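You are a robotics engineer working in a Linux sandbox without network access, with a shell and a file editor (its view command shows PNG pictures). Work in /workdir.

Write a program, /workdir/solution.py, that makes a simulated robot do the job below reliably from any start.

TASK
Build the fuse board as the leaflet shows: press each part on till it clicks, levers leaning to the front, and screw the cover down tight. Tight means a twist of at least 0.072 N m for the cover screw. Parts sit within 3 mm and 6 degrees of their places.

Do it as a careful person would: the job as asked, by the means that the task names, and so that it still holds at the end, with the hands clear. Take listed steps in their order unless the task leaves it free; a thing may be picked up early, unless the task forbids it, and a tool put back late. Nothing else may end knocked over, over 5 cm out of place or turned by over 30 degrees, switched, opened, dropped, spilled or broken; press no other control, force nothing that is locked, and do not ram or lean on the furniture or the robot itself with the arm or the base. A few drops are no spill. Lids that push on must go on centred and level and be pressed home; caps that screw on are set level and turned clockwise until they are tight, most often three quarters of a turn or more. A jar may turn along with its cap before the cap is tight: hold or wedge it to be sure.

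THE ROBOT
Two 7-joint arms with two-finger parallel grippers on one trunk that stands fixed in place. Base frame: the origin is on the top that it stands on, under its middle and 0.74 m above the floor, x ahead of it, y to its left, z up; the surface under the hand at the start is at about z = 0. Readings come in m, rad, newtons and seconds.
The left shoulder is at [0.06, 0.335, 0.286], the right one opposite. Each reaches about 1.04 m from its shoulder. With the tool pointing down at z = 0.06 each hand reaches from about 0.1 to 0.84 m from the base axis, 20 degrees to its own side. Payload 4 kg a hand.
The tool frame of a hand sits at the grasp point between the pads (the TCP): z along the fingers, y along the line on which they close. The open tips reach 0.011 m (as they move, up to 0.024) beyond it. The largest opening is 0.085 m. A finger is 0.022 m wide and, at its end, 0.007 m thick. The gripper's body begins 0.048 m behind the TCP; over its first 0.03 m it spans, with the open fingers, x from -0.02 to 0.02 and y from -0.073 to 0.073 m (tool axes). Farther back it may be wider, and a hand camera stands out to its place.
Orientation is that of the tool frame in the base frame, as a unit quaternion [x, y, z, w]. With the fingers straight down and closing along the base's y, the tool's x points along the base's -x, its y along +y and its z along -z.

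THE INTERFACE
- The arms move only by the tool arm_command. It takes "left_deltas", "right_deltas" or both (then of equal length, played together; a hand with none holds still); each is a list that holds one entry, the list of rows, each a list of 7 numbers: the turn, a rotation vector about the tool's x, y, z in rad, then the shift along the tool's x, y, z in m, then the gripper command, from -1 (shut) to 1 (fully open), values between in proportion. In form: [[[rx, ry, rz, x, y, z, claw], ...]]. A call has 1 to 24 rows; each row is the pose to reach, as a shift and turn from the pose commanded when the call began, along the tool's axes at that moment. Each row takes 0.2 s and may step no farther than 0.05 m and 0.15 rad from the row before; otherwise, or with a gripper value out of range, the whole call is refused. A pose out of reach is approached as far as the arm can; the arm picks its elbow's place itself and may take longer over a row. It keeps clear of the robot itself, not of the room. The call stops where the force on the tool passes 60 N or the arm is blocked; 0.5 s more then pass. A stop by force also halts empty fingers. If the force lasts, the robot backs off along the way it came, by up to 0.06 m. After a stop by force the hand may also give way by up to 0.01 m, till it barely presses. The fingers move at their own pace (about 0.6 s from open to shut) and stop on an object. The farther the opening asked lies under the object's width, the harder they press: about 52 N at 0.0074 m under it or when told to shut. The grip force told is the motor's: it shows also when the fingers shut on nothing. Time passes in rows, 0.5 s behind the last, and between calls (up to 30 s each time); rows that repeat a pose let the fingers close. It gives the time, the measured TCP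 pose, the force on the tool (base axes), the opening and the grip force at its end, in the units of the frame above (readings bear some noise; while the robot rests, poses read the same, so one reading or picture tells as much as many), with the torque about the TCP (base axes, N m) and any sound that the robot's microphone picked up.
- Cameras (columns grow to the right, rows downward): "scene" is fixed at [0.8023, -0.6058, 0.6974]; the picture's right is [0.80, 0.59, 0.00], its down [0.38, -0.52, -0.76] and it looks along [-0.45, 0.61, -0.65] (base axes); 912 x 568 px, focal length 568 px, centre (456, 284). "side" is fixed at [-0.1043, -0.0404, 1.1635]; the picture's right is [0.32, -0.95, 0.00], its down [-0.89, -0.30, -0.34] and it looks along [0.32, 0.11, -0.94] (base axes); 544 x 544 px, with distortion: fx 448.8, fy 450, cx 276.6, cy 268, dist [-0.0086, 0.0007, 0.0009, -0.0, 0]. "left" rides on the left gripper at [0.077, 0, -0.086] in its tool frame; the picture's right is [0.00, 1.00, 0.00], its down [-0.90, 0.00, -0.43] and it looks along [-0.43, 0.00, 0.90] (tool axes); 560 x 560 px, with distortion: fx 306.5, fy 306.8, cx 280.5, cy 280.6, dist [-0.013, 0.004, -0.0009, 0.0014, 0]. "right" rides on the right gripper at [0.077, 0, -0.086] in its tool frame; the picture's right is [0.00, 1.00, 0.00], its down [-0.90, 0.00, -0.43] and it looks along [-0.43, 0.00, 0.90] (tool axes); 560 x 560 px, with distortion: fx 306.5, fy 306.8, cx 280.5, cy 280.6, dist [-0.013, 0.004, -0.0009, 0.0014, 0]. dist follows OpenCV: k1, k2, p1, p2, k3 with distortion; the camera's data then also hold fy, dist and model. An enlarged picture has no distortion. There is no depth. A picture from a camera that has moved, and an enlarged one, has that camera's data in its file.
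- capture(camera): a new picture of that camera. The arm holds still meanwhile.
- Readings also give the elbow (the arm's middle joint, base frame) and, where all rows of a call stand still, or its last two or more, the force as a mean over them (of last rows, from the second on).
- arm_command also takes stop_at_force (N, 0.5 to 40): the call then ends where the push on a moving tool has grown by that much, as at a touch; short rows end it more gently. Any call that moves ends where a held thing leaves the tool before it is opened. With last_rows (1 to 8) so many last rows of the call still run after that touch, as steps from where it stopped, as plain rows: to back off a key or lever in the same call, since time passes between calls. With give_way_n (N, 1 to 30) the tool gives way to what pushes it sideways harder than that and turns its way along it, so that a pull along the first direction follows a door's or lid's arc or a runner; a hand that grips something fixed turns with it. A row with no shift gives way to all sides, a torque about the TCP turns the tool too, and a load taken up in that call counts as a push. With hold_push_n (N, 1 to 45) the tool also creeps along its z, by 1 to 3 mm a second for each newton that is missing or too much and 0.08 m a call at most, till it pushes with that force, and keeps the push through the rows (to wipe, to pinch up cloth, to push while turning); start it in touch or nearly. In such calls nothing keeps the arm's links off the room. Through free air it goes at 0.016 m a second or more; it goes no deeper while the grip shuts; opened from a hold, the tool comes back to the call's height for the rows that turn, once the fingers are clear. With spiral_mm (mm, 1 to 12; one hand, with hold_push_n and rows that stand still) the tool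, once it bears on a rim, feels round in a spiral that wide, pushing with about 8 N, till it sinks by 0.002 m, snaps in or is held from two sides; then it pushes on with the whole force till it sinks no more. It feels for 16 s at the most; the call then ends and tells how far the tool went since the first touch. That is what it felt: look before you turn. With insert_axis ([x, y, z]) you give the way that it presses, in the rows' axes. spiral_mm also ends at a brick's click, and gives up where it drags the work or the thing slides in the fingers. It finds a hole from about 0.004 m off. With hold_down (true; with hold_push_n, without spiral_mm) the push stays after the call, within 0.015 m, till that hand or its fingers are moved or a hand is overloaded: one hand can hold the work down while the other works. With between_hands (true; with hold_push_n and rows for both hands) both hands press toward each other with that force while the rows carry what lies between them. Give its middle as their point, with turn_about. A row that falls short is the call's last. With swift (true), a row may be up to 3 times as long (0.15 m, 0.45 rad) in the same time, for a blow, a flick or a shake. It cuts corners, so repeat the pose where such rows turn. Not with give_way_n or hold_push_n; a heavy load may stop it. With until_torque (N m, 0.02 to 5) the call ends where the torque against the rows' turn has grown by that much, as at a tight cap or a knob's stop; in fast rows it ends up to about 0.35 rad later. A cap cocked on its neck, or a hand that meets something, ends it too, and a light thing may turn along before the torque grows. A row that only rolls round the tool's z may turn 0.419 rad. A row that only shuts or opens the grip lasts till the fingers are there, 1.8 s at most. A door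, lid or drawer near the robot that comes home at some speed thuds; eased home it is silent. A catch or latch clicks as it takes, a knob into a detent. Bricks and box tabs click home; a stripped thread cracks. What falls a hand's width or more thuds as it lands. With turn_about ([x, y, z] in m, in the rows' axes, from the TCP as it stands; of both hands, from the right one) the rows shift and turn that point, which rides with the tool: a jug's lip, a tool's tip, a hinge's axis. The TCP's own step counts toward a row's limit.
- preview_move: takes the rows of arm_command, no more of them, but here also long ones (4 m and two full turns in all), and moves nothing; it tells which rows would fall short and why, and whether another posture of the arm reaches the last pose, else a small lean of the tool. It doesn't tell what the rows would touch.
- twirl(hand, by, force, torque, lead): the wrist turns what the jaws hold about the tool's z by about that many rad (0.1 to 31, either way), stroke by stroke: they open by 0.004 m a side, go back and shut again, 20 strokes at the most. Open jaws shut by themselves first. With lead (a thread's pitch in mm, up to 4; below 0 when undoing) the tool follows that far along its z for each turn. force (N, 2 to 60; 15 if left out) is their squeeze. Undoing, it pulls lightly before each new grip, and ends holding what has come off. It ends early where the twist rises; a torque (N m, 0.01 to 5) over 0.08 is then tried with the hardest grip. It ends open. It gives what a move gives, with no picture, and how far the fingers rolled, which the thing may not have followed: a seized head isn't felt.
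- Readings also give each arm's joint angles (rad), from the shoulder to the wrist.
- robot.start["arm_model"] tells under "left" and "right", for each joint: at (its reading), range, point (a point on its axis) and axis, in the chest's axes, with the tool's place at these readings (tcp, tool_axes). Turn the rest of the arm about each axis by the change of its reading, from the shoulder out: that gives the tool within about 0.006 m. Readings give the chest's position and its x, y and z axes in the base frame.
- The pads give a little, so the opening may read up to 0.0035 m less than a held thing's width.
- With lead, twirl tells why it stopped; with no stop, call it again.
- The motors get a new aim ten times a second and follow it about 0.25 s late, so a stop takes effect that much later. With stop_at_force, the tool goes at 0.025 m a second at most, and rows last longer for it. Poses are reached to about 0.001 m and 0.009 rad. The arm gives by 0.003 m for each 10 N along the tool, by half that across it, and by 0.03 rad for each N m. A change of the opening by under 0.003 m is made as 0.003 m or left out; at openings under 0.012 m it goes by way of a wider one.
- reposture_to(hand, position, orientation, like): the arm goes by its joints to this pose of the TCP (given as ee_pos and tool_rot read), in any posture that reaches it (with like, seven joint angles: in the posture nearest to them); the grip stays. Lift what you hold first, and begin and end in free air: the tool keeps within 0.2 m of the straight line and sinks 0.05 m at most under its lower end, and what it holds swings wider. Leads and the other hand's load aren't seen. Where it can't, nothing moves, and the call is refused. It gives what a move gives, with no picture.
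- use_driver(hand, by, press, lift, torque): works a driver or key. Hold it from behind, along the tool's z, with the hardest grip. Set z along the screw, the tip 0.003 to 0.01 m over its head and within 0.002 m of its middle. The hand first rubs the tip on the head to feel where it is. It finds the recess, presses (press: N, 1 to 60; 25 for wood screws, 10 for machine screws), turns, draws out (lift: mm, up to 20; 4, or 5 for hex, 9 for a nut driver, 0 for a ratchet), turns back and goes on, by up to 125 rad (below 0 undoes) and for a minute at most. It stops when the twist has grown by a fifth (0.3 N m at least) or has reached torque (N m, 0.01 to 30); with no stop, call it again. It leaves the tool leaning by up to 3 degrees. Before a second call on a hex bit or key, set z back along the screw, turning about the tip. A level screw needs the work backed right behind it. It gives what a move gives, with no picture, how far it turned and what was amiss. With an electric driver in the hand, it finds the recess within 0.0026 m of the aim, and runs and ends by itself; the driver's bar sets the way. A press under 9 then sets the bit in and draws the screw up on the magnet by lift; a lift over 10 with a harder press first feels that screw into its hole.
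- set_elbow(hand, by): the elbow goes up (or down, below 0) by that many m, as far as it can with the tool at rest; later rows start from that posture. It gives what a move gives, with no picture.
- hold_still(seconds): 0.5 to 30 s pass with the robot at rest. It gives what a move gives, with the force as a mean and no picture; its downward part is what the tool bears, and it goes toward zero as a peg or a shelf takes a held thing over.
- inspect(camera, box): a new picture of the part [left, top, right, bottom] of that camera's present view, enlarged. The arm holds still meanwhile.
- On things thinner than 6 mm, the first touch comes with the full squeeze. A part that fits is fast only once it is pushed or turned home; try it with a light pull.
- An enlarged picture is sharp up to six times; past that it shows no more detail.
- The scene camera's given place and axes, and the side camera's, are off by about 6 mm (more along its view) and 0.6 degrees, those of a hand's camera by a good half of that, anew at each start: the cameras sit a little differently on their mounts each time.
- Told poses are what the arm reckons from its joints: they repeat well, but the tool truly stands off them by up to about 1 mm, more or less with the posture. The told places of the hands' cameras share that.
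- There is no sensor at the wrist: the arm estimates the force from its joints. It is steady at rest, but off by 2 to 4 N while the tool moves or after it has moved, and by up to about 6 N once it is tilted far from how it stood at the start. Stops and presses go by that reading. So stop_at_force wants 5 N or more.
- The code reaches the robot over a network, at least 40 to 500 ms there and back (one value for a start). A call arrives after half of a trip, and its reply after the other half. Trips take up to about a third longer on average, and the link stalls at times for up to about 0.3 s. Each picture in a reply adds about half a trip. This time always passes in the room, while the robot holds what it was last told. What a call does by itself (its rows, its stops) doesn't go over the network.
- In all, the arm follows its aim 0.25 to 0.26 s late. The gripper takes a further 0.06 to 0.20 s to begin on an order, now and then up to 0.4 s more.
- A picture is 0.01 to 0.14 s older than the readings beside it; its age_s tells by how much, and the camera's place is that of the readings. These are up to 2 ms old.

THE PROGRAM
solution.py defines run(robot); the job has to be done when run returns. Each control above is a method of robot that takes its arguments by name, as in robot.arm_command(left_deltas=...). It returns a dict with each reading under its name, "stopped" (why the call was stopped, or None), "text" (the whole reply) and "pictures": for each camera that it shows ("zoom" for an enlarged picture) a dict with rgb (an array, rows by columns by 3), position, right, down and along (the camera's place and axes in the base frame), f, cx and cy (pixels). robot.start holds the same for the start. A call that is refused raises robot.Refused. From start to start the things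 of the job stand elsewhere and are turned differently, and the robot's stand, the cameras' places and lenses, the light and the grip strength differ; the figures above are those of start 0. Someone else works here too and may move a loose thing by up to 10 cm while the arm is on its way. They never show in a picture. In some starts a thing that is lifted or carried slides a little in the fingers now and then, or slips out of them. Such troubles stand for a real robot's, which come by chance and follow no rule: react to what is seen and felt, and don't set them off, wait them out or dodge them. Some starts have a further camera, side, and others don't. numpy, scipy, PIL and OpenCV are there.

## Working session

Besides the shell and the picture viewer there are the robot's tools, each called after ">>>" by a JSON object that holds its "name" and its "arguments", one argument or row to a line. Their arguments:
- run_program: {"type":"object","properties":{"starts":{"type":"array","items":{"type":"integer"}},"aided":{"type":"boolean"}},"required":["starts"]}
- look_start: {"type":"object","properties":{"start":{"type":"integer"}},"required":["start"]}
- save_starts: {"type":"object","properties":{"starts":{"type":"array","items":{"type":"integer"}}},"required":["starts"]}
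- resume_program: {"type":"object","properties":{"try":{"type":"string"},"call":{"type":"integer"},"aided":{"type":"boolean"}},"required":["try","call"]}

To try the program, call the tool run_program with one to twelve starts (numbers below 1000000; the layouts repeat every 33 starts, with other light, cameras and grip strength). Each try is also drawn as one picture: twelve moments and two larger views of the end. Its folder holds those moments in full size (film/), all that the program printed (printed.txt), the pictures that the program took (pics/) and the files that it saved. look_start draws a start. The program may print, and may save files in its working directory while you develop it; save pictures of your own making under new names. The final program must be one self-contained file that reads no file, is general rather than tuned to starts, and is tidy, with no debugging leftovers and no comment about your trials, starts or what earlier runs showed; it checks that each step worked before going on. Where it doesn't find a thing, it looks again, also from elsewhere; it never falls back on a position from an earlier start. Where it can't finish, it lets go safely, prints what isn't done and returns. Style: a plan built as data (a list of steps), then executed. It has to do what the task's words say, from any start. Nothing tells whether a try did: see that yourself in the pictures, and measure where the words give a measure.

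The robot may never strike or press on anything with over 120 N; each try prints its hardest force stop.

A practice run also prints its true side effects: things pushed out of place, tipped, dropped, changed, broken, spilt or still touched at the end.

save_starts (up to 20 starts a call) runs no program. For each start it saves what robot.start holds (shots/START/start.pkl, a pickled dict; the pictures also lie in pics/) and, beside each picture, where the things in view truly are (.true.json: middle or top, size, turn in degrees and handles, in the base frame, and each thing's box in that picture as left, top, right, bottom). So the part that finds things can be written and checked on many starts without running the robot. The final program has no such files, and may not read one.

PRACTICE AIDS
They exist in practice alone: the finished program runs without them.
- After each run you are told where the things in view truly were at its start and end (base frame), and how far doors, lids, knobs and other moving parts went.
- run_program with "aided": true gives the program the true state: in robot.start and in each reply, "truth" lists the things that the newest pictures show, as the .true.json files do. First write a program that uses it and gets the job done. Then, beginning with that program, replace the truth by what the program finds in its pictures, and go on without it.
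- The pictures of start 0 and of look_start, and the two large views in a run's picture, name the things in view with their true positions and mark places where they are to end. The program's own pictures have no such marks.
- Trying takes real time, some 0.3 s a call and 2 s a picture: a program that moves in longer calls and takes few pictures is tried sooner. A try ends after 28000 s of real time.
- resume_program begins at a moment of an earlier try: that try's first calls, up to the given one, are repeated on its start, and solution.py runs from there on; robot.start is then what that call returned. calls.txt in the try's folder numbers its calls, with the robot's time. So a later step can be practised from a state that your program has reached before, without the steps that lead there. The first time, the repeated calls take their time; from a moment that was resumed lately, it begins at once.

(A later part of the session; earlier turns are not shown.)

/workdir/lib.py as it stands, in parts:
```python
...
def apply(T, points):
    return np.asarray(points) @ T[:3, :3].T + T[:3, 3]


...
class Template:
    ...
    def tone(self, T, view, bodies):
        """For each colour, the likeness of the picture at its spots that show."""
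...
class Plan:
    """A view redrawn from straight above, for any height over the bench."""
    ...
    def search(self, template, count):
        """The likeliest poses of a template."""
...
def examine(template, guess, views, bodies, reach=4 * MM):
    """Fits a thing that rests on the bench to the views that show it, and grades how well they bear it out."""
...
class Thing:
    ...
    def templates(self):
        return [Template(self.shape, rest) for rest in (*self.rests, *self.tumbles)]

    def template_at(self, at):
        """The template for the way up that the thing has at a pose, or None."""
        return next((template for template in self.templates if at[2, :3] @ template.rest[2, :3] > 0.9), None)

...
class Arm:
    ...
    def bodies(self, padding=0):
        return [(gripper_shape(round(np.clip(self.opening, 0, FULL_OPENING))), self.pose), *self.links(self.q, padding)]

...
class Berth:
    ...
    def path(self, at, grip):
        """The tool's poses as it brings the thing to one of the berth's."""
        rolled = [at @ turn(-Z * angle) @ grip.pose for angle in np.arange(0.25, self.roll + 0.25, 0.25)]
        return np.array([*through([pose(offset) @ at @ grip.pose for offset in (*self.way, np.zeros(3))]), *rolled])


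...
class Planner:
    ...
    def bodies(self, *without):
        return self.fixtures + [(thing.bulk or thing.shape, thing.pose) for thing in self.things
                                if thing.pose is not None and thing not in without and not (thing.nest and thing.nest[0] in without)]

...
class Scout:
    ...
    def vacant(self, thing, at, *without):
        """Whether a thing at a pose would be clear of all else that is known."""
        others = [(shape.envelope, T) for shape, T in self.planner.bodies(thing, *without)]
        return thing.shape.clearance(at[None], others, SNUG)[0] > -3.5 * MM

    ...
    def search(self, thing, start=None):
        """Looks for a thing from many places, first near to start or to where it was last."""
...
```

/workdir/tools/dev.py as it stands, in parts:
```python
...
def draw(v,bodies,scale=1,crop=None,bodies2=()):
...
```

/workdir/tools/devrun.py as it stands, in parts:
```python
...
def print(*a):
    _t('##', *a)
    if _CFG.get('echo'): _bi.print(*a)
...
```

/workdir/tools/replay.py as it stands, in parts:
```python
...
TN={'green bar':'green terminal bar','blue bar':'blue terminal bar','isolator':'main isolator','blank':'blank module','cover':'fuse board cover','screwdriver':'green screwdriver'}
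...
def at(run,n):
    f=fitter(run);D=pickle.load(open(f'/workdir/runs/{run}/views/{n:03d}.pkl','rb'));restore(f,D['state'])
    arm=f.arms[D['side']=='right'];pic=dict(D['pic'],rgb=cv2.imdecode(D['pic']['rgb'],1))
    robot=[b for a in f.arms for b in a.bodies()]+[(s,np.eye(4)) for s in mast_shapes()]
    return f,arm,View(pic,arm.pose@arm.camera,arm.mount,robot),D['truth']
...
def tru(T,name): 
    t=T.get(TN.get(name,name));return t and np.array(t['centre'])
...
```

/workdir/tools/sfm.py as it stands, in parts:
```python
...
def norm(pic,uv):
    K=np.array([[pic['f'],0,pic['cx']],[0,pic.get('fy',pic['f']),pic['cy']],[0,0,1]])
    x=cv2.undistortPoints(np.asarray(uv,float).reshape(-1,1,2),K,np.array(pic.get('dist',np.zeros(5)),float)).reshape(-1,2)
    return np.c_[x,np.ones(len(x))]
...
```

```bash
cd /workdir && cat src/d_vision.py src/d_vision_search.py src/e_things.py
```

```text
# ---------------------------------------------------------------- pictures, and fitting shapes to them

EDGE_SLOPE = 0.04
SIZE_SPREAD = 0.4 * MM              # by how much a thing may be larger or smaller than its shape
MOUNT_SPREAD = np.array([2.5 * MM, 2.5 * MM, 4 * MM, 0.005, 0.005, 0.005])
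ARM_SPREAD = np.array([0.4 * MM, 0.4 * MM, 0.4 * MM, 0.003, 0.003, 0.002])


def in_sight(eye, points, bodies):
    """Which points none of the bodies hides from eye."""
    seen = np.ones(len(points), bool)
    for shape, T in bodies:
        if seen.any():
            local = apply(inv(T), np.vstack([eye, points[seen]]))
            seen[seen] = (1 - shape.cast(local[0], local[1:])[0]) * np.linalg.norm(local[1:] - local[0], axis=1) < 1.5 * MM
    return seen


class View:
    """A picture from a hand's camera. The camera's mount is shared, so that a better one corrects old views too."""

    def __init__(self, picture, told, mount, robot=()):
        self.picture, self.told, self.mount, self.robot = picture, told, mount, robot
        self.focal = np.array([picture["f"], picture.get("fy", picture["f"])])
        self.centre = np.array([picture["cx"], picture["cy"]]) - 0.5
        self.size = np.array(picture["rgb"].shape[1::-1])

    @cached_property
    def shade(self):
        return np.log(cv2.GaussianBlur(self.picture["rgb"].astype(np.float32), (0, 0), 0.7) + 12)

    @property
    def pose(self):
        return nudge(self.told, self.mount)

    @cached_property
    def tints(self):
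        return tints(self)

    def project(self, points):
        local = apply(inv(self.pose), points)
        flat = np.clip(local[..., :2] / np.maximum(local[..., 2:], 1e-3), -1.6, 1.6)
        k1, k2, p1, p2, _ = self.picture.get("dist", np.zeros(5))
        square = (flat ** 2).sum(-1, keepdims=True)
        flat = flat * (1 + k1 * square + k2 * square ** 2 + 2 * (flat @ (p2, p1))[..., None]) + square * (p2, p1)
        return self.centre + self.focal * flat

    def grain(self, point):
        """The width of a pixel at a point."""
        return np.linalg.norm(point - self.told[:3, 3]) / self.focal[0]

    def shows(self, points, bodies=()):
        """Which points are in the picture and hidden neither by the robot nor by the given bodies."""
        uv = self.project(points)
        seen = ((uv > 3) & (uv < self.size - 4)).all(-1)
        seen[seen] = in_sight(self.pose[:3, 3], points[seen], (*self.robot, *bodies))
        return seen

    @staticmethod
    def read(image, uv):
        uv = uv.astype(np.float32)
        return cv2.remap(image, uv[..., 0], uv[..., 1], cv2.INTER_LINEAR, borderMode=cv2.BORDER_REPLICATE)

    def edges(self, shape, T, reach, bodies):
        """For points on the shape's outline: how a motion moves them across it, and the edges that lie within reach."""
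        grain = self.grain(apply(T, shape.middle))
        points, along, weight = shape.outline(apply(inv(T), self.pose[:3, 3]), max(5 * grain, shape.radius / 40))
        points, along = apply(T, points), along @ T[:3, :3].T
        seen = self.shows(points, bodies)
        if seen.sum() < 8:
            return None
        points, along = points[seen], along[seen]
        uv = self.project(points)
        motion = (self.project(points[:, None] + 1e-4 * np.eye(3)) - uv[:, None]) / 1e-4
        tangent = unit(np.einsum("ij,ijk->ik", along, motion))
        normal = tangent[:, ::-1] * (-1, 1)
        ticks = np.arange(-(far := math.ceil(max(reach / grain, 1.5) + 1)), far + 0.1, 0.5)
        across = uv[:, None] + ticks[:, None] * normal[:, None]
        profile = sum(self.read(self.shade, across + k * tangent[:, None]) for k in (-1.5, 0, 1.5)) / 3
        slope = np.linalg.norm(profile[:, 2:] - profile[:, :-2], axis=2)
        before, here, after = slope[:, :-2], slope[:, 1:-1], slope[:, 2:]
        peak = (here > before) & (here >= after)
        places = ticks[2:-2] + np.where(peak, 0.25 * (before - after) / np.minimum(before - 2 * here + after, -1e-9), 0)
        strengths = peak * here ** 2 / (here ** 2 + EDGE_SLOPE ** 2)
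        return points, np.einsum("ijk,ik->ij", motion, normal), places, strengths, weight[seen], np.full(len(uv), grain)


@dataclass
class Fit:
    pose: np.ndarray
    support: float = 0.0            # the share of the outline that has an edge under it
    doubt: np.ndarray = None        # the covariance of the shift and turn in the frame of the fit


def fit(shape, guess, views, frame, spread, reaches, bodies=()):
    """Moves a shape till its outline lies on the edges in the views. spread: how far it may shift and turn in frame."""
    move, result = np.zeros(6), Fit(guess, 0.0, np.diag(np.square(spread)))
    for reach in reaches:
        found = [e for view in views if (e := view.edges(shape, result.pose, reach, bodies))]
        if not found:
            return Fit(result.pose, 0.0, result.doubt)
        width = max(e[2].shape[1] for e in found)
        points, across, weight, grain = (np.concatenate([e[i] for e in found]) for i in (0, 1, 4, 5))
        places, strengths = (np.vstack([np.pad(e[i], ((0, 0), (0, width - e[i].shape[1]))) for e in found]) for i in (2, 3))
        swell = (across * (points - apply(result.pose, shape.middle))).sum(1) * SIZE_SPREAD / shape.radius
        moved = nudge(frame, move * spread)
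        across = across @ moved[:3, :3]
        J = np.column_stack([np.hstack([across, np.cross(apply(inv(moved), points), across)]) * spread, swell])
        step = np.zeros(7)
        for share in (0.6, 0.5, 0.4, 0.3, 0.25, 0.2, 0.15, 0.1, 0.1):
            blur = np.maximum(share * reach / grain, 0.7)
            misses = places - (J @ step)[:, None]
            pulls = strengths * np.exp(-0.5 * (misses / blur[:, None]) ** 2)
            scale = 0.25 * weight / (pulls.sum(1) + 0.15) / blur ** 2
            stiffness = J.T @ (J * (scale * pulls.sum(1))[:, None]) + np.eye(7)
            step += np.linalg.solve(stiffness, J.T @ (scale * (pulls * misses).sum(1)) - np.append(move, 0) - step)
        move += step[:6]
        tolerance = np.maximum(0.8, 0.3 * MM / grain)[:, None]
        result = Fit(nudge(frame, move * spread) @ inv(frame) @ guess,
                     np.average((strengths * np.exp(-0.5 * (misses / tolerance) ** 2)).max(1), weights=weight),
                     np.linalg.inv(stiffness)[:6, :6] * np.outer(spread, spread))
    return result


def best_fit(shape, guess, views, frame, spread, starts, bodies):
    """The best of several fits, each of which starts a step (shift and turn in frame) away from the guess."""
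    fits = [fit(shape, nudge(frame, step) @ inv(frame) @ guess, views, nudge(frame, step), spread, (3 * MM, 1.5 * MM, MM), bodies) for step in starts]
    return max(fits, key=lambda seen: seen.support - np.dot(gap(guess @ pose(shape.middle), seen.pose @ pose(shape.middle)), (4, 0.1)))


def steps(x=(0,), y=(0,), z=(0,), pitch=(0,)):
    """All combinations of shifts in mm and of turns about y in degrees."""
    return grid(x, y, z, [0], pitch, [0]) * np.repeat([MM, DEG], 3)


def calibrate(box, sightings, mounts):
    """The place of the box and the cameras' mounts that agree best with all its sightings; mounts are changed in place."""
    def place(x):
        return box @ shift(x[0], x[1]) @ turn(Z * x[2])

    def misses(x):
        guessed = dict(zip(mounts, x[3:].reshape(-1, 6)))
        rows = [(x[3:].reshape(-1, 6) / MOUNT_SPREAD).ravel()]
        for side, told, seen, doubt in sightings:
            error = inv(place(x)) @ nudge(told, guessed[side]) @ seen
            rows.append(np.linalg.solve(np.linalg.cholesky(doubt + np.diag(ARM_SPREAD ** 2)), [*error[:3, 3], *rotvec(error)]))
        return np.concatenate(rows)

    x = least_squares(misses, np.concatenate([np.zeros(3), *mounts.values()]), loss="soft_l1", f_scale=2, x_scale=1e-3).x
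    for mount, better in zip(mounts.values(), x[3:].reshape(-1, 6)):
        mount[:] = better
    return place(x)


# ---------------------------------------------------------------- finding things on the bench

WOOD = np.array([0.17, -0.28])
HUES = {"blue": (-0.3, 0.52), "green": (-0.5, -0.46), "purple": (0.33, 0.55), "red": (0.75, -0.02), "orange": (0.56, -0.56),
        "yellow": (0.17, -0.95), "brass": (0.18, -0.7), "copper": (0.42, -0.48)}
SHADES = {"white": (0, 0, 0.2, 2), "paper": (0.03, -0.04, -0.3, 2), "grey": (0, 0, -0.15, 0.4), "steel": (0.03, -0.05, -0.1, 2),
          "dark": (0.02, -0.02, -2, -0.15), "black": (0.02, -0.02, -3, -0.05), "cream": (0.12, -0.28, 0.25, 2), "timber": (0.19, -0.32, 0, 0.5),
          "glare": (0.02, -0.08, 0.5, 3), "metal": (0.04, -0.08, -3, 3)}
BENCH = np.array([[-0.2, -0.75], [1.2, 0.9]])


def tints(view):
    """For each pixel its hue against a neutral grey, and its brightness against the wood around it."""
    hue, light = view.shade[..., [0, 2]] - view.shade[..., 1:2], view.shade.mean(2)
    wood = np.array([0.2, -0.33])
    for width in (0.09, 0.06, 0.04):
        share = np.exp(-0.5 * ((hue[::4, ::4] - wood) ** 2).sum(2) / width ** 2) * (light[::4, ::4] > 4)
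        wood = (np.tensordot(share, hue[::4, ::4], 2) + 50 * wood) / (share.sum() + 50)
    around = [cv2.GaussianBlur(share * weight, (0, 0), 7) + 0.02 * (share * weight).mean() + 1e-6 * guess
              for weight, guess in ((light[::4, ::4], light.mean()), (1, 1))]
    return np.dstack([hue - wood + WOOD, light - cv2.resize(around[0] / around[1], light.shape[::-1])]).astype(np.float32)


def likeness(tint, colour):
    """How much tints look like a colour, from 0 to 1."""
    if colour in HUES:
        hue = np.float32(HUES[colour])
        strength = np.clip(tint[..., :2] @ (hue / (hue @ hue)), 0.75, 2.5)
        miss = (tint[..., :2] - strength[..., None] * hue) / (0.14 * strength[..., None])
        return np.maximum(np.exp(-0.5 * (miss[..., 0] ** 2 + miss[..., 1] ** 2)), 0.5 * likeness(tint, "glare") if colour == "brass" else 0)
    red, blue, darkest, brightest = SHADES[colour]
    miss = ((tint[..., 0] - red) ** 2 + (tint[..., 1] - blue) ** 2) / 0.11 ** 2
    return np.exp(-0.5 * (miss + ((tint[..., 2] - np.clip(tint[..., 2], darkest, brightest)) / 0.13) ** 2))


class Template:
    """How a shape looks from above in one of its resting poses: spots of colour and bits of edge."""

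    def __init__(self, shape, rest):
        self.shape, self.rest = shape, rest
        self.cell = (1 if shape.radius < 0.02 else 2.5 if shape.radius < 0.08 else 4 if shape.radius < 0.2 else 8) * MM
        corners = apply(rest, shape.vertices)
        self.reach = np.linalg.norm(corners[:, :2], axis=1).max()
        ticks = np.arange(-self.reach, self.reach, self.cell / 2)
        eye, targets = apply(inv(rest), Z), apply(inv(rest), grid(ticks, ticks, [0]))
        depth, face = shape.cast(eye, targets)
        self.spots = {}
        for colour in sorted(set(shape.colours[face]) & {*HUES, *SHADES}):
            mask = ((shape.colours[face] == colour) & (shape.planes[face, :3] @ rest[2, :3] > 0.4)).reshape(len(ticks), -1)
            inward = cv2.distanceTransform(mask.astype(np.uint8), cv2.DIST_L2, 3).ravel()
            core = np.flatnonzero(inward >= max(min(2, inward.max()), 0.5))
            if len(core):
                core = np.random.default_rng(0).permutation(core)[:16]
                self.spots[colour] = eye + depth[core, None] * (targets[core] - eye)
        points, along, weight = shape.outline(eye, 2 * self.cell)
        along = along @ rest[:3, :3].T
        weight = np.cumsum(weight * np.linalg.norm(along[:, :2], axis=1))
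        picks = np.searchsorted(weight, np.linspace(0, weight[-1], 50)[1:-1])
        self.rim, self.slant = points[picks], np.arctan2(along[picks, 1], along[picks, 0])

    def tone(self, T, view, bodies):
        """For each colour, the likeness of the picture at its spots that show."""
        found = {}
        for colour, spots in self.spots.items():
            seen = view.shows(spots := apply(T, spots), [(self.shape, T), *bodies])
            if seen.any():
                found[colour] = likeness(view.read(view.tints, view.project(spots[seen])[None])[0], colour)
        return found


class Plan:
    """A view redrawn from straight above, for any height over the bench."""

    def __init__(self, view, cell, middle, span, bodies):
        self.view, self.cell, self.layers, self.maps = view, cell, {}, {}
        self.corner, self.size = middle[:2] - span, np.full(2, 4 * math.ceil(span / cell / 2))
        blur = 0.3 * cell / view.grain(middle)
        self.tints, self.shade = (cv2.GaussianBlur(image, (0, 0), blur) for image in (view.tints, view.shade))
        self.vacant = self.spread(lambda points: np.all([shape.beyond(apply(inv(T), points)) > 0 for shape, T in bodies]
                                                        + [np.ones(len(points))], axis=0), 5 * MM) > 0.5

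    def spread(self, function, height):
        """A smooth function of points, over the whole plan."""
        ticks = (np.arange(self.size[0] // 4) * 4 + 1.5) * self.cell
        values = function(grid(self.corner[0] + ticks, self.corner[1] + ticks, [height]))
        return cv2.resize(values.reshape(len(ticks), len(ticks), -1).astype(np.float32), None, fx=4, fy=4)

    def layer(self, level):
        if level not in self.layers:
            uv, seen = (self.spread(function, level * self.cell) for function in (self.view.project, self.view.shows))
            shade = self.view.read(self.shade, uv)
            dx, dy = (cv2.Sobel(shade, -1, *order, scale=1 / 8) for order in ((0, 1), (1, 0)))
            xx, yy, xy = (cv2.transform(a * b, np.ones((1, 3))) for a, b in ((dx, dx), (dy, dy), (dx, dy)))
            total = xx + yy + 4 * EDGE_SLOPE ** 2
            self.layers[level] = self.view.read(self.tints, uv), (yy - xx) / total, -2 * xy / total, seen > 0.9
        return self.layers[level]

    def evidence(self, level, feature, border):
        """A map, from 0 to 255, for a colour or for edges of one slant, given in eighths of a half turn."""
        if (key := (level, feature, border)) not in self.maps:
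            tint, straight, skew, seen = self.layer(level)
            value = likeness(tint, feature) if isinstance(feature, str) else \
                straight * math.cos(feature * math.pi / 4) + skew * math.sin(feature * math.pi / 4)
            self.maps[key] = np.pad((255 * np.where(seen, value, 0.25)).astype(np.int16), border, constant_values=64)
        return self.maps[key]

    def search(self, template, count):
        """The likeliest poses of a template."""
        border = 16 * math.ceil(template.reach / self.cell / 16 + 0.1)
        yaws = np.linspace(0, 2 * math.pi, 4 * math.ceil(template.reach / self.cell * 0.8), endpoint=False)

        def total(points, features, T):
            cells = np.round(apply(T, points) / self.cell).astype(int)
            added = np.zeros(self.size, np.int16)
            for (i, j, level), feature in zip(cells, features):
                added += self.evidence(level, feature, border)[border + i:, border + j:][:self.size[0], :self.size[1]]
            return added * np.float32(1 / 255 / len(cells))

        scores = []
        for yaw in yaws:
            T = turn(Z * yaw) @ template.rest
            colour = sum(total(spots, itertools.repeat(colour), T) for colour, spots in template.spots.items())
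            scores.append(colour / len(template.spots) + 1.5 * total(template.rim, np.round((template.slant + yaw) * 8 / math.pi).astype(int) % 8, T))
        scores, poses, clear = np.array(scores) * self.vacant, [], max(3, int(0.3 * template.reach / self.cell))
        for _ in range(count):
            k, i, j = np.unravel_index(scores.argmax(), scores.shape)
            if scores[k, i, j] < 0.75:
                break
            poses.append(shift(*self.corner + self.cell * np.array([i, j])) @ turn(Z * yaws[k]) @ template.rest)
            scores[np.abs(wrap(yaws - yaws[k])) < 0.6, max(i - clear, 0):i + clear + 1, max(j - clear, 0):j + clear + 1] = 0
        return poses


@dataclass
class Sighting:
    grade: float
    pose: np.ndarray
    template: Template
    shown: float


def examine(template, guess, views, bodies, reach=4 * MM):
    """Fits a thing that rests on the bench to the views that show it, and grades how well they bear it out."""
    middle = apply(guess, template.shape.middle)
    shown = [view.shows(apply(guess, template.rim[::3]), bodies).mean() for view in views]
    ranks = np.argsort([-share ** 2 / view.grain(middle) for share, view in zip(shown, views)])[:3]
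    views = [views[i] for i in ranks if shown[i] > max(0.2, 0.6 * max(shown))]
    spread = np.array([reach, reach, 0, 0, 0, reach / template.shape.radius])
    result = fit(template.shape, guess, views, pose(middle), spread, (reach, reach / 2), bodies)
    tones = [template.tone(result.pose, view, bodies) for view in views]
    means = [np.concatenate(values).mean() for colour in template.spots if (values := [t[colour] for t in tones if colour in t])]
    tone = math.exp(np.mean(np.log(np.add(means, 0.03)))) if means else 0.0
    return Sighting(result.support * math.sqrt(tone), result.pose, template, max(shown))


# ---------------------------------------------------------------- the things, how they lie and how they can be held

UPRIGHT = np.eye(4)
HALF_TURN = turn(Z * math.pi)
ROUND = [turn(Z * angle * DEG) for angle in range(0, 360, 15)]


@dataclass
class Grip:
    pose: np.ndarray                # the tool in the frame of the thing
    width: int                      # mm between the pads when they hold
    ready: int                      # mm between them before and after
    cost: float


@dataclass(eq=False)
class Thing:
    name: str
    shape: Shape
    rests: list                     # the ways in which it usually lies on the bench
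    grips: list = field(default_factory=list)
    tumbles: list = ()              # the ways in which it may lie after a fall
    bulk: Shape = None              # what to keep clear of, where that is more than its shape
    mass: float = 0.0               # kg, where it matters
    pose: np.ndarray = None
    loose: bool = True
    part: bool = True               # of the fuse board, so that it needn't stay where it is
    seen: Sighting = None           # how it was last found on the bench
    home: np.ndarray = None         # where it lay when it was first picked up
    nest: tuple = None              # the thing in which it stands, and its pose in that

    @cached_property
    def templates(self):
        return [Template(self.shape, rest) for rest in (*self.rests, *self.tumbles)]

    def template_at(self, at):
        """The template for the way up that the thing has at a pose, or None."""
        return next((template for template in self.templates if at[2, :3] @ template.rest[2, :3] > 0.9), None)

    @property
    def small(self):
        """Whether it shows well only in enlarged pictures."""
        return self.shape.radius < 0.02

    @property
    def middle(self):
        return apply(self.pose, self.shape.middle)


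def grips(tip, closing, approach, leans, width, spare, cost=0.0):
    """Grips whose fingertips reach down to tip (mm), leaning both ways about the closing axis, the camera on either side."""
    found = []
    for lean, k in itertools.product(sorted({*leans, *(-lean for lean in leans)}), (1, -1)):
        z = spin(closing, lean * DEG) @ approach
        aside = z - (z @ approach) * approach
        place = tip + 12 * aside - 9.5 * np.linalg.norm(aside) * approach - fingertip(width) * z
        found.append(Grip(pose(place * MM, np.column_stack([np.cross(k * closing, z), k * closing, z])),
                          width, width + spare, cost + (lean / 50) ** 2))
    return found


def lying(shape, axis, degrees):
    """The pose of a shape that is tipped about an axis and lies on the bench, its middle over the origin."""
    tipped = turn(axis * degrees * DEG) @ pose(-shape.middle)
    return raised(tipped, -shape.lowest(tipped))


def module(name, colour):
    shape, width = module_shape(colour), SLOTS[colour][1]
    nose = [grip for x in (0, -6, 6) for grip in grips((x, 0, 52.5), Y, -Z, range(0, 91, 15), 45, 15, abs(x) / 20)]
    sides = [grip for approach in spin(X, np.arange(8) * 45 * DEG) @ Z
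             for grip in grips((0, 0, 36) + 5 * approach, X, approach, (0,), width * PITCH, 15, 1.5)]
    ends = [grip for y in (-35, 35) for k in (-1, 1) for grip in grips((k * (shape.high[0] / MM - 4), y, 25), Z, k * X, (0,), 50, 15, 2.5)]
    flat, endwise = ([lying(shape, axis, k * 90) for k in (-1, 1)] for axis in (Y, X))
    rests, tumbles = ([UPRIGHT, *flat], endwise) if width > 1 else ([UPRIGHT], flat + endwise)
    return Thing(name, shape, rests, nose + sides + ends, tumbles)


def bar(name, colour):
    shape = bar_shape(colour)
    brass = [grip for x in (0, -8, 8, -16, 16) for grip in grips((x, 0, 18.3), Y, -Z, (0, 15), 9, 20, abs(x) / 30)]
    side = [grip for x in (-28, 28) for k in (-1, 1) for grip in grips((x, -5.5 * k, 12.2), Z, -k * Y, (0, 20, 40), 25, 20)]
    base = [grip for x in (-26, 26) for grip in grips((x, 0, 11), Y, Z, (0, 20), 16, 18, 1)]
    return Thing(name, shape, [lying(shape, X, 90)], brass + side + base, [UPRIGHT, lying(shape, X, 180)])


def busbar():
    shape = busbar_shape()
    top = [grip for x in (0, -18, 18) for grip in grips((x, -9.85, 11), Y, -Z, (0, 15, 30, 42, 53, 62), 10, 10, abs(x) / 20)]
    edge = [grip for x in (-36, 36) for grip in grips((x, -12.5, 9.5), Z, -Y, (0, 20), 19, 16, 1)]
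    under = [grip for x in (-36, 36) for grip in grips((x, -9.85, 6.5), Y, Z, (0, 20), 10, 10, 1)]
    return Thing("busbar", shape, [UPRIGHT], top + edge + under, [lying(shape, X, 90), lying(shape, X, 180)])


def cover():
    rim = [grip for x in (0, -20, 20) for grip in grips((x, RAIL_Y, 39), Y, -Z, range(0, 61, 15), 56, 18, abs(x) / 20)]
    return Thing("cover", cover_shape(), [UPRIGHT], rim, mass=0.42)


def screw(name, holder, x):
    shape = screw_shape()
    head = [replace(grip, pose=spun @ grip.pose) for spun in ROUND[:12] for grip in grips((0, 0, 14), Y, -Z, (0, 15, 30, 45), 9, 13)]
    aslant = [grip for spare in (13, 5) for grip in grips((-2, 0, 18), Y, -X, (35, 45, 55, 65), 9, spare, 2 - spare / 13)]
    return Thing(name, shape, [], head + aslant, [lying(shape, -Y, 83), UPRIGHT], nest=(holder, shift(x * MM, 0, 6 * MM)))


def driver():
    across = [replace(grip, pose=turn(Z * roll * DEG) @ grip.pose) for roll in (0, -10, 10, -20, 20)
              for grip in grips((abs(roll) / 4 - 8, 0, 116), Y, -X, (0, 20, 40), 26, 11, abs(roll) / 25)]
    behind = grips((0, 0, 148), Y, -Z, (0,), 33, 22)
    return Thing("screwdriver", driver_shape(), [shift(z=11.5 * MM) @ turn(-Y * 86 * DEG) @ shift(z=-102 * MM)], across + behind, part=False)
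```

```bash
cd /workdir && cat tools/replay.py tools/devrun.py tmp/d2.py; cat tools/tr.sh
```

```text
from dev import *
TN={'green bar':'green terminal bar','blue bar':'blue terminal bar','isolator':'main isolator','blank':'blank module','cover':'fuse board cover','screwdriver':'green screwdriver'}
_F={}
def restore(f,S):
    for t in f.planner.things:
        t.pose,t.loose,s,*m=S['things'].get(t.name,(None,t.loose,None))
        if m: t.nest=(f.things['screw holder'],shift(-.022 if 'left' in t.name else .022,0,.006)) if m[0] else None
        t.seen=s and Sighting(s[0],t.pose,t.templates[s[1]],s[2])
    for a,(m,load,grip,claw,P,q,op) in zip(f.arms,S['arms']):
        a.mount[:]=m;a.claw=claw;a.load=load and f.things[load];a.grip=grip and Grip(**grip);a.pose=P;a.q=q;a.opening=op
    f.planner.bench=S['bench'];f.planner.fixtures[2:]=[(Shape([('',v)]),T) for v,T in S['fix']]
def fitter(run):
    if run not in _F:
        st=pickle.load(open(f'/workdir/runs/{run}/start.pkl','rb'))
        _F[run]=Fitter(type('R',(),dict(start=st)),make_things())
    return _F[run]
def state(run,k):
    f=fitter(run);restore(f,pickle.load(open(f'/workdir/runs/{run}/state{k}.pkl','rb')));return f
def at(run,n):
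    f=fitter(run);D=pickle.load(open(f'/workdir/runs/{run}/views/{n:03d}.pkl','rb'));restore(f,D['state'])
    arm=f.arms[D['side']=='right'];pic=dict(D['pic'],rgb=cv2.imdecode(D['pic']['rgb'],1))
    robot=[b for a in f.arms for b in a.bodies()]+[(s,np.eye(4)) for s in mast_shapes()]
    return f,arm,View(pic,arm.pose@arm.camera,arm.mount,robot),D['truth']
def nviews(run): return len(glob.glob(f'/workdir/runs/{run}/views/*.pkl'))
def tru(T,name): 
    t=T.get(TN.get(name,name));return t and np.array(t['centre'])
def runs(p): return sorted((d.split('/')[-1] for d in glob.glob(f'/workdir/runs/{p}*')),key=lambda d:(d.split('_')[0],int(d.split('start')[1])))


# ================================================================ development harness
import pickle as _pk, time as _tm, os as _os, sys as _sys, traceback as _tb, builtins as _bi, resource as _rs
_CFG = eval(open('/workdir/tmp/cfg.txt').read())
_LOG = open('trace.txt', 'w'); _ST = dict(calls=0, t=0.0, pic=None, truth={}, fitter=None); _VIEWS = []
np.set_printoptions(precision=1, suppress=True, linewidth=200)
def _t(*a): _bi.print(f"[{_ST['calls']} {_ST['t']:.0f}s]", *a, file=_LOG, flush=True)
def print(*a):
    _t('##', *a)
    if _CFG.get('echo'): _bi.print(*a)
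class _Spy:
    def __init__(s, r): s.r, s.Refused, s.start = r, r.Refused, r.start
    def __getattr__(s, n):
        def f(**k):
            _ST['calls'] += 1
            o = getattr(s.r, n)(**k); _ST['t'] = o.get('time_s', _ST['t'])
            for t in o.get('truth') or []: _ST['truth'][t['name']] = t
            side = k.get('hand') or k.get('camera') or ('left' if 'left_deltas' in k else 'right')
            if side not in ('left', 'right'): return o
            _ST.setdefault('tz', []).append(o.get(side + '_wrist_torque', [0] * 3)[2])
            rows = k.get(side + '_deltas', [[]])[0]
            extra = [l for l in o['text'].split('\n') if not l.startswith(('left_', 'right_', 'chest', 'time_s', 'left j', 'right j'))]
            if n not in ('capture', 'inspect'):
                _t(' ', side[0], n.replace('arm_command', 'mv'), len(rows), {a: b for a, b in k.items() if a not in ('left_deltas', 'right_deltas', 'hand', 'position', 'orientation', 'like')} or '',
                   np.array(o[side + '_ee_pos']) * 1000, 'F', np.array(o[side + '_ft_force']), 'op %.1f' % (o[side + '_opening'] * 1000), 'g', o[side + '_gripper_force'], *(['Tz %.2f' % o[side + '_wrist_torque'][2]] if 'hold_push_n' in k else []),
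                   *(['q', np.array(o[side + '_joint angles'])] if len(rows) > 6 and not k.get('stop_at_force') or not rows else []), *extra)
            return o
        return f
def _wrap(cls, name, after):
    old = getattr(cls, name)
    def new(self, *a, **k):
        t = _tm.process_time(); r = old(self, *a, **k); after(self, r, _tm.process_time() - t, *a, **k); return r
    setattr(cls, name, new)
def _state(f):
    return dict(things={t.name: (t.pose, t.loose, t.seen and (t.seen.grade, next(i for i, x in enumerate(t.templates) if x is t.seen.template), t.seen.shown), t.nest is not None, t.home) for t in f.planner.things},
                arms=[(a.mount.copy(), a.load and a.load.name, a.grip and vars(a.grip), a.claw, a.pose, a.q, a.opening) for a in f.arms], bench=f.planner.bench,
                fix=[(s.vertices, T) for s, T in f.planner.fixtures[2:]], calls=_ST['calls'], extra={k: v for k, v in vars(f).items() if isinstance(v, (dict, set)) and k != 'things'})
def _restore(f, S):
    for t in f.planner.things:
        t.pose, t.loose, s, nest, t.home = S['things'][t.name]; t.nest = t.nest if nest else None
        t.seen = s and Sighting(s[0], t.pose, t.templates[s[1]], s[2])
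    for a, (m, load, grip, claw, *_) in zip(f.arms, S['arms']):
        a.mount[:] = m; a.claw = claw; a.load = load and f.things[load]; a.grip = grip and Grip(**grip)
    f.planner.bench = S['bench']; f.planner.fixtures += [(Shape([('', v)]), T) for v, T in S['fix']]; _ST['calls'] = S['calls']; vars(f).update(S.get('extra', {}))
def _looked(self, v, dt, arm, *a, **k):
    _t('  look', arm.side, len(_VIEWS)); _VIEWS.append(0)
    pic = dict(v.picture, rgb=cv2.imencode('.png', v.picture['rgb'])[1])
    _pk.dump(dict(pic=pic, side=arm.side, state=_state(_ST['fitter']), truth=dict(_ST['truth'])), open('views/%03d.pkl' % (len(_VIEWS) - 1), 'wb'))
def _found(self, r, dt, things, *a, **k): _t('  find %.1fs' % dt, *[f"{t.name}:{t.seen.grade:.2f}@{t.middle * 1000}" if t in r else t.name + ':NONE' for t in things])
def _sensed(self, r, dt, arm, *a, **k):
    near = min(arm.load.grips, key=lambda g: np.dot(gap(g.pose, arm.grip.pose), (1, .03))); D = inv(near.pose @ shift(z=.02)) @ arm.grip.pose @ shift(z=.02)
    _t('  in hand %.1fs' % dt, arm.load.name, 'support %.2f' % r, D[:3, 3] * 1000, rotvec(D) / DEG)
_wrap(Scout, 'look', _looked); _wrap(Scout, 'find', _found); _wrap(Scout, 'sense_load', _sensed)
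_wrap(Scout, 'anchor', lambda s, r, dt, v, t: _ST.setdefault('anch', []).append('None' if r is None else str((apply(r, t.middle) - t.middle) @ t.pose[:3, :3] * 1000)))
_oldinit = Landing.__init__
def _init(self, *a, **k): _ST['L'] = self; _oldinit(self, *a, **k); _t('  helper', self.helper and (self.helper.side, (self.helper.pose[:3, 2] @ self.target[:3, :3]).round(1)))
Landing.__init__ = _init
def _gauged(s, r, dt, thing, views, anchor, holder=None):
    T = _ST['L'].target if 'L' in _ST else thing.pose; B = s.box.pose[:3, :3]; tr = _ST['truth'].get(_TN.get(thing.name, thing.name))
    _t('  gauge' if holder else '## seat', '%.2f' % r.support, (r.pose - T)[:3, 3] @ B * 1000, rotvec(r.pose @ inv(T)) @ B / DEG, 'anch', *_ST.pop('anch', []),
       *(['true', (tr['centre'] - apply(T, thing.shape.middle)) @ B * 1000] if tr else []))
_TN = {'green bar': 'green terminal bar', 'blue bar': 'blue terminal bar', 'isolator': 'main isolator', 'blank': 'blank module', 'cover': 'fuse board cover', 'screwdriver': 'green screwdriver'}
_wrap(Scout, 'gauge', _gauged)
_wrap(Scout, 'sight', lambda s, r, dt, t, v, sp, *a: sp[2] == 0 and _t('  sight', t.name, '%.2f' % r.support))
_wrap(Scout, 'centre', lambda s, r, dt, *a: _t('  centre', r[0][:3, 3] * 1000, '%.2f' % r[1]))
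_wrap(Winder, 'stroke', lambda s, r, dt, *a: _t('  stroke %.0f' % (r[0] / DEG), r[1], 'seats', len(s.seats), 'tip', (s.tip - s.head) * 1000, 'head', round((s.head[2] - s.top) * 1000, 1), 'recess', (s.recess() - s.head)[:2] * 1000))
_wrap(Winder, 'push', lambda s, r, dt, n: n > 2 and _t('  landed', (s.tip - s.head) * 1000))
_wrap(Winder, 'wind', lambda s, r, dt, *a: _t('## wound', len(s.twists), 'max %.2f' % (max(_ST['tz'][-4:]) - np.median(s.twists))))
_wrap(Scout, 'calibrate', lambda s, r, dt, *a: _t('  cal', s.box.pose[:2, 3] * 1000, *[a.mount * 1000 for a in s.planner.arms]))
_wrap(Planner, 'route', lambda s, r, dt, *a: (r is None or dt > 1.5) and _t('  route %.1fs' % dt, 'NONE' if r is None else len(r)))
_wrap(Hands, 'approach', lambda s, r, dt, *a: _t('  approach %.1fs' % dt, r and (r[0].side, r[1].width, round(r[1].cost, 2), round(math.degrees(math.acos(min(1, -r[0].pose[2, 2])))))))
_carry = carry_out
def run(robot):
    _os.makedirs('views', exist_ok=True); t0 = _tm.time(); spy = _Spy(robot); first = 0; start = int(_os.getcwd().split('start')[-1])
    if 'resume' in _CFG:
        d, first = _CFG['resume']; spy.start = {**_pk.load(open(f'/workdir/runs/{d}/start.pkl', 'rb')), **{k: v for k, v in robot.start.items() if k != 'pictures'}}
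    _pk.dump(_pk.load(open(f'/workdir/runs/{d}/start.pkl', 'rb')) if first else dict(robot.start), open('start.pkl', 'wb'))
    f = _ST['fitter'] = Fitter(spy, make_things()); plan = make_plan(); snags = 0
    if first:
        o = _pk.load(open('start.pkl', 'rb'))
        for a in f.arms: a.camera = Arm(type('R', (), dict(start=o)), a.side).camera
        _restore(f, _pk.load(open(f'/workdir/runs/{d}/state{first}.pkl', 'rb')))
    try:
        if 'exp' in _CFG: return experiment(f, robot)
        for i, (label, action, arguments) in enumerate(plan):
            if i < first: continue
            _pk.dump(_state(f), open(f'state{i}.pkl', 'wb'))
            if i not in _CFG.get('steps', range(99)): continue
            if i >= _CFG.get('until', 99): break
            print('STEP', i, label); _carry(f, action, arguments)
        _t('## END')
    except Stuck as e:
        _t('## STUCK', e); _bi.print('STUCK', e)
        if hasattr(f, 'give_up'): f.give_up()
    except Exception: _t('## CRASH', _tb.format_exc()); _bi.print('CRASH')
    _t('## cpu %.0f wall %.0f mem %d' % (_tm.process_time(), _tm.time() - t0, _rs.getrusage(0).ru_maxrss // 1024))
import sys; sys.path.insert(0,'/workdir/tools')
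from replay import *
ims=[]
for run,n in (('043_start6',27),('043_start4',28),('043_start4',29)):
    f,a,v,T=at(run,n); t=f.things['blue bar']; bodies=f.planner.bodies(t)
    print(run,n,'known',t.middle*1000,t.seen.grade,t.templates.index(t.seen.template),'true',tru(T,'blue bar'))
    pl=Plan(v,0.0025,t.middle,0.12,bodies); best=[]
    for k,tp in enumerate(t.templates):
        for g in ([t.pose] if t.template_at(t.pose) is tp else [])+pl.search(tp,3):
            s=examine(tp,g,[v],bodies,2*tp.cell); print('  ',k,apply(g,t.shape.middle)*1000,'->',apply(s.pose,t.shape.middle)*1000,'%.2f'%s.grade); best.append(s)
    s=max(best,key=lambda s:s.grade)
    ims.append(draw(v,[(t.shape,s.pose)],2,(apply(s.pose,t.shape.middle),230)))
cv2.imwrite('tmp/o.png',np.hstack(ims))
#!/bin/bash
# tr.sh RUN from to : trace lines for calls from..to
awk -v a=$2 -v b=$3 '{s=$1; gsub(/\[/,"",s); if (s+0>=a && s+0<=b) print}' /workdir/runs/$1/trace.txt | sed -e 's/stopped in row \([0-9]*\).*changed by as much.*/STOP\1/' -e "s/{'stop_at_force': np.float64(\([0-9.]*\))}/saf\1/" -e "s/{'stop_at_force': \([0-9.]*\)}/saf\1/" -e 's/  */ /g' -e 's/\[ /[/g' | cut -c1-${W:-170}
```

```bash
cd /workdir && W=170 tools/tr.sh 046_start8 440 500 | grep -v "mv [0-9]* " | head -80
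```

```text
[442 877s] look left 95
[442 877s] in hand 0.3s blue breaker support 0.76 [0. -0.1 -0.2] [0. -0.4 -0.4]
[443 877s] look right 96
[443 877s] gauge 0.73 [-0.1 -0.6 10.6] [0.3 -0.3 0.1] anch [0.3 -0.3 -0. ] [0.7 -0.2 0.3] true [-0. -0.5 10. ]
[449 883s] look left 97
[449 883s] in hand 0.2s blue breaker support 0.74 [-0.3 -0.1 0.3] [-0. -0.4 -0.4]
[450 883s] look right 98
[450 883s] gauge 0.75 [-0. -0.1 11.2] [0.2 -0.4 0.1] anch [0.4 -0.1 -0.1] [0.6 -0.2 0.3] true [-0. -0.5 11. ]
[457 894s] ## STEP 8 press on the grey breaker
[461 907s] approach 0.2s ('left', 45, 0.3, 0)
[462 907s] look left 99
[462 907s] find 0.4s grey breaker:0.70@[232.9 -178.4 41. ]
[462 907s] ## the grey breaker is not as it was
[467 918s] approach 0.2s ('left', 45, 0.3, 0)
[468 918s] look left 100
[468 918s] find 0.4s grey breaker:NONE
[473 932s] look right 101
[473 932s] find 0.6s grey breaker:0.64@[228.7 -176.9 41. ]
[473 932s] ## the grey breaker is not as it was
[478 944s] approach 0.2s ('right', 18, 1.5, 45)
[479 944s] look right 102
[479 944s] find 0.6s grey breaker:0.76@[233.1 -177.5 41. ]
[479 944s] ## the grey breaker is not as it was
[483 952s] approach 0.1s ('right', 45, 0.39, 15)
[484 952s] look right 103
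[484 952s] find 0.4s grey breaker:NONE
[487 959s] look right 104
[487 959s] find 0.6s grey breaker:0.68@[229.8 -176.8 41. ]
[487 959s] ## the grey breaker is not as it was
[493 974s] approach 0.5s ('right', 18, 1.5, 45)
[494 974s] look right 105
[494 974s] find 0.6s grey breaker:0.50@[232.1 -178.2 41. ]
[494 974s] ## the grey breaker is not as it was
[498 982s] approach 0.1s ('right', 45, 0.39, 15)
[499 982s] look right 106
[499 982s] find 0.4s grey breaker:NONE
```

```bash
cd /workdir && cat > tmp/d5.py <<'E'
import sys; sys.path.insert(0,'/workdir/tools')
from replay import *
name=sys.argv[1]; ims=[]
for a_ in sys.argv[2:]:
    run,n=a_.split(':'); n=int(n)
    f,a,v,T=at(run,n); t=f.things[name]; bodies=f.planner.bodies(t); tr=tru(T,name)
    mid=t.middle if t.pose is not None else tr
    yaw=lambda P: math.degrees(math.atan2(P[1,0],P[0,0]))
    print(run,n,'known',None if t.pose is None else (t.middle*1000,round(yaw(t.pose)),t.seen and (round(t.seen.grade,2),t.templates.index(t.seen.template))),'true',tr*1000,T[TN.get(name,name)].get('turn_deg',T[TN.get(name,name)].keys()))
    pl=Plan(v,0.0025,mid,0.12,bodies); best=[]
    for k,tp in enumerate(t.templates):
        for g in ([t.pose] if t.pose is not None and t.template_at(t.pose) is tp else [])+pl.search(tp,3):
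            s=examine(tp,g,[v],bodies,2*tp.cell); best.append(s)
            if s.grade>0.25: print('  ',k,apply(g,t.shape.middle)*1000,'->',apply(s.pose,t.shape.middle)*1000,round(yaw(s.pose)),'%.2f'%s.grade,'vac',f.scout.vacant(t,g),f.scout.vacant(t,s.pose),{c:round(float(x.mean()),2) for c,x in tp.tone(s.pose,v,bodies).items()})
    s=max(best,key=lambda s:s.grade)
    ims.append(draw(v,[(t.shape,s.pose)]+[b for b in [(o.shape,o.pose) for o in f.planner.things if o is not t and o.pose is not None and np.linalg.norm(o.middle-mid)<0.12]],2,(apply(s.pose,t.shape.middle),230)))
cv2.imwrite('tmp/o.png',np.hstack(ims))
E
python tmp/d5.py "grey breaker" 046_start8:99 046_start8:100 046_start8:101 046_start8:103; grep -n "grey breaker:" runs/046_start8/trace.txt | head -3 | cut -c1-600
```

```text
046_start8 99 known (array([ 231.84, -179.13,   41.  ]), 70, (np.float64(0.55), 0)) true [ 232. -177.   41.] dict_keys(['name', 'centre', 'size', 'yaw', 'tilt', 'foot_top_z'])
   0 [ 231.84 -179.13   41.  ] -> [ 233.01 -178.4    41.  ] 69 0.33 vac True True {np.str_('grey'): 0.68, np.str_('steel'): 0.0, np.str_('white'): 0.54}
   0 [ 234.34 -179.13   41.  ] -> [ 232.9  -178.38   41.  ] -111 0.70 vac True True {np.str_('grey'): 0.59, np.str_('steel'): 0.8, np.str_('white'): 0.75}
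   0 [ 231.84 -176.63   41.  ] -> [ 233.12 -178.35   41.  ] 69 0.31 vac True True {np.str_('grey'): 0.7, np.str_('steel'): 0.0, np.str_('white'): 0.54}
   3 [349.34 -89.13  41.  ] -> [348.9  -91.97  41.  ] 109 0.27 vac False False {np.str_('grey'): 0.69, np.str_('white'): 0.83}
046_start8 100 known (array([ 232.9 , -178.38,   41.  ]), -111, (np.float64(0.69), 0)) true [ 232. -177.   41.] dict_keys(['name', 'centre', 'size', 'yaw', 'tilt', 'foot_top_z'])
   3 [222.9  -65.88  41.  ] -> [221.1  -63.02  41.  ] -86 0.26 vac True True {np.str_('grey'): 0.32, np.str_('white'): 0.89}
046_start8 101 known None true [ 232. -177.   41.] dict_keys(['name', 'centre', 'size', 'yaw', 'tilt', 'foot_top_z'])
   0 [ 229.5 -177.    41. ] -> [ 231.77 -178.09   41.  ] 69 0.38 vac True True {np.str_('grey'): 0.9, np.str_('steel'): 0.35, np.str_('white'): 0.69}
   0 [ 229.5 -177.    41. ] -> [ 231.51 -178.     41.  ] -111 0.46 vac True True {np.str_('grey'): 0.95, np.str_('steel'): 0.47, np.str_('white'): 0.76}
   0 [ 249.5 -184.5   41. ] -> [ 251.66 -186.39   41.  ] 70 0.34 vac True True {np.str_('grey'): 0.72, np.str_('steel'): 0.76, np.str_('white'): 0.55}
   3 [ 224.5 -174.5   41. ] -> [ 224.24 -174.38   41.  ] -108 0.39 vac True True {np.str_('grey'): 0.93, np.str_('white'): 0.69}
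   3 [ 229.5 -177.    41. ] -> [ 228.87 -177.     41.  ] 69 0.57 vac True True {np.str_('grey'): 0.66, np.str_('white'): 0.78}
   3 [ 249.5 -184.5   41. ] -> [ 249.   -184.89   41.  ] 72 0.43 vac True True {np.str_('grey'): 0.93, np.str_('white'): 0.62}
   4 [ 229.5 -177.    41. ] -> [ 228.73 -176.94   41.  ] -111 0.63 vac True True {np.str_('grey'): 0.7, np.str_('white'): 0.78}
   4 [ 224.5 -174.5   41. ] -> [ 222.95 -173.67   41.  ] 72 0.35 vac True True {np.str_('grey'): 0.98, np.str_('white'): 0.52}
   4 [ 247.  -184.5   41. ] -> [ 248.88 -185.     41.  ] -117 0.25 vac True True {np.str_('grey'): 0.93, np.str_('white'): 0.31}
046_start8 103 known (array([ 233.07, -177.5 ,   41.  ]), -111, (np.float64(0.76), 0)) true [ 232. -177.   41.] dict_keys(['name', 'centre', 'size', 'yaw', 'tilt', 'foot_top_z'])
   3 [315.57 -70.    41.  ] -> [311.27 -72.31  41.  ] -155 0.29 vac False False {np.str_('grey'): 0.73, np.str_('white'): 0.64}
60:[44 105s]   find 8.8s screwdriver:0.63@[468.4 107.7  11.5] isolator:NONE earth leakage trip:0.67@[ 369.3 -278.2   41. ] purple breaker:0.65@[ 237.7 -234.    41. ] blue breaker:NONE grey breaker:0.55@[ 231.9 -179.1   41. ] yellow breaker:0.64@[ 233.9 -328.1   41. ] green breaker:0.40@[369.3 -98.1  41. ] busbar:0.85@[214.1 459.1   9.5] surge module:0.62@[ 368.6 -330.2   37.2] blank:0.59@[ 392.3 -176.8   36. ] green bar:0.69@[ 491.  -313.7    8. ] blue bar:0.66@[ 474.7 -226.9    8. ] screw holder:0.74@[225.6 319.7  13. ]
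611:[462 907s]   find 0.4s grey breaker:0.70@[ 232.9 -178.4   41. ]
620:[468 918s]   find 0.4s grey breaker:NONE
```

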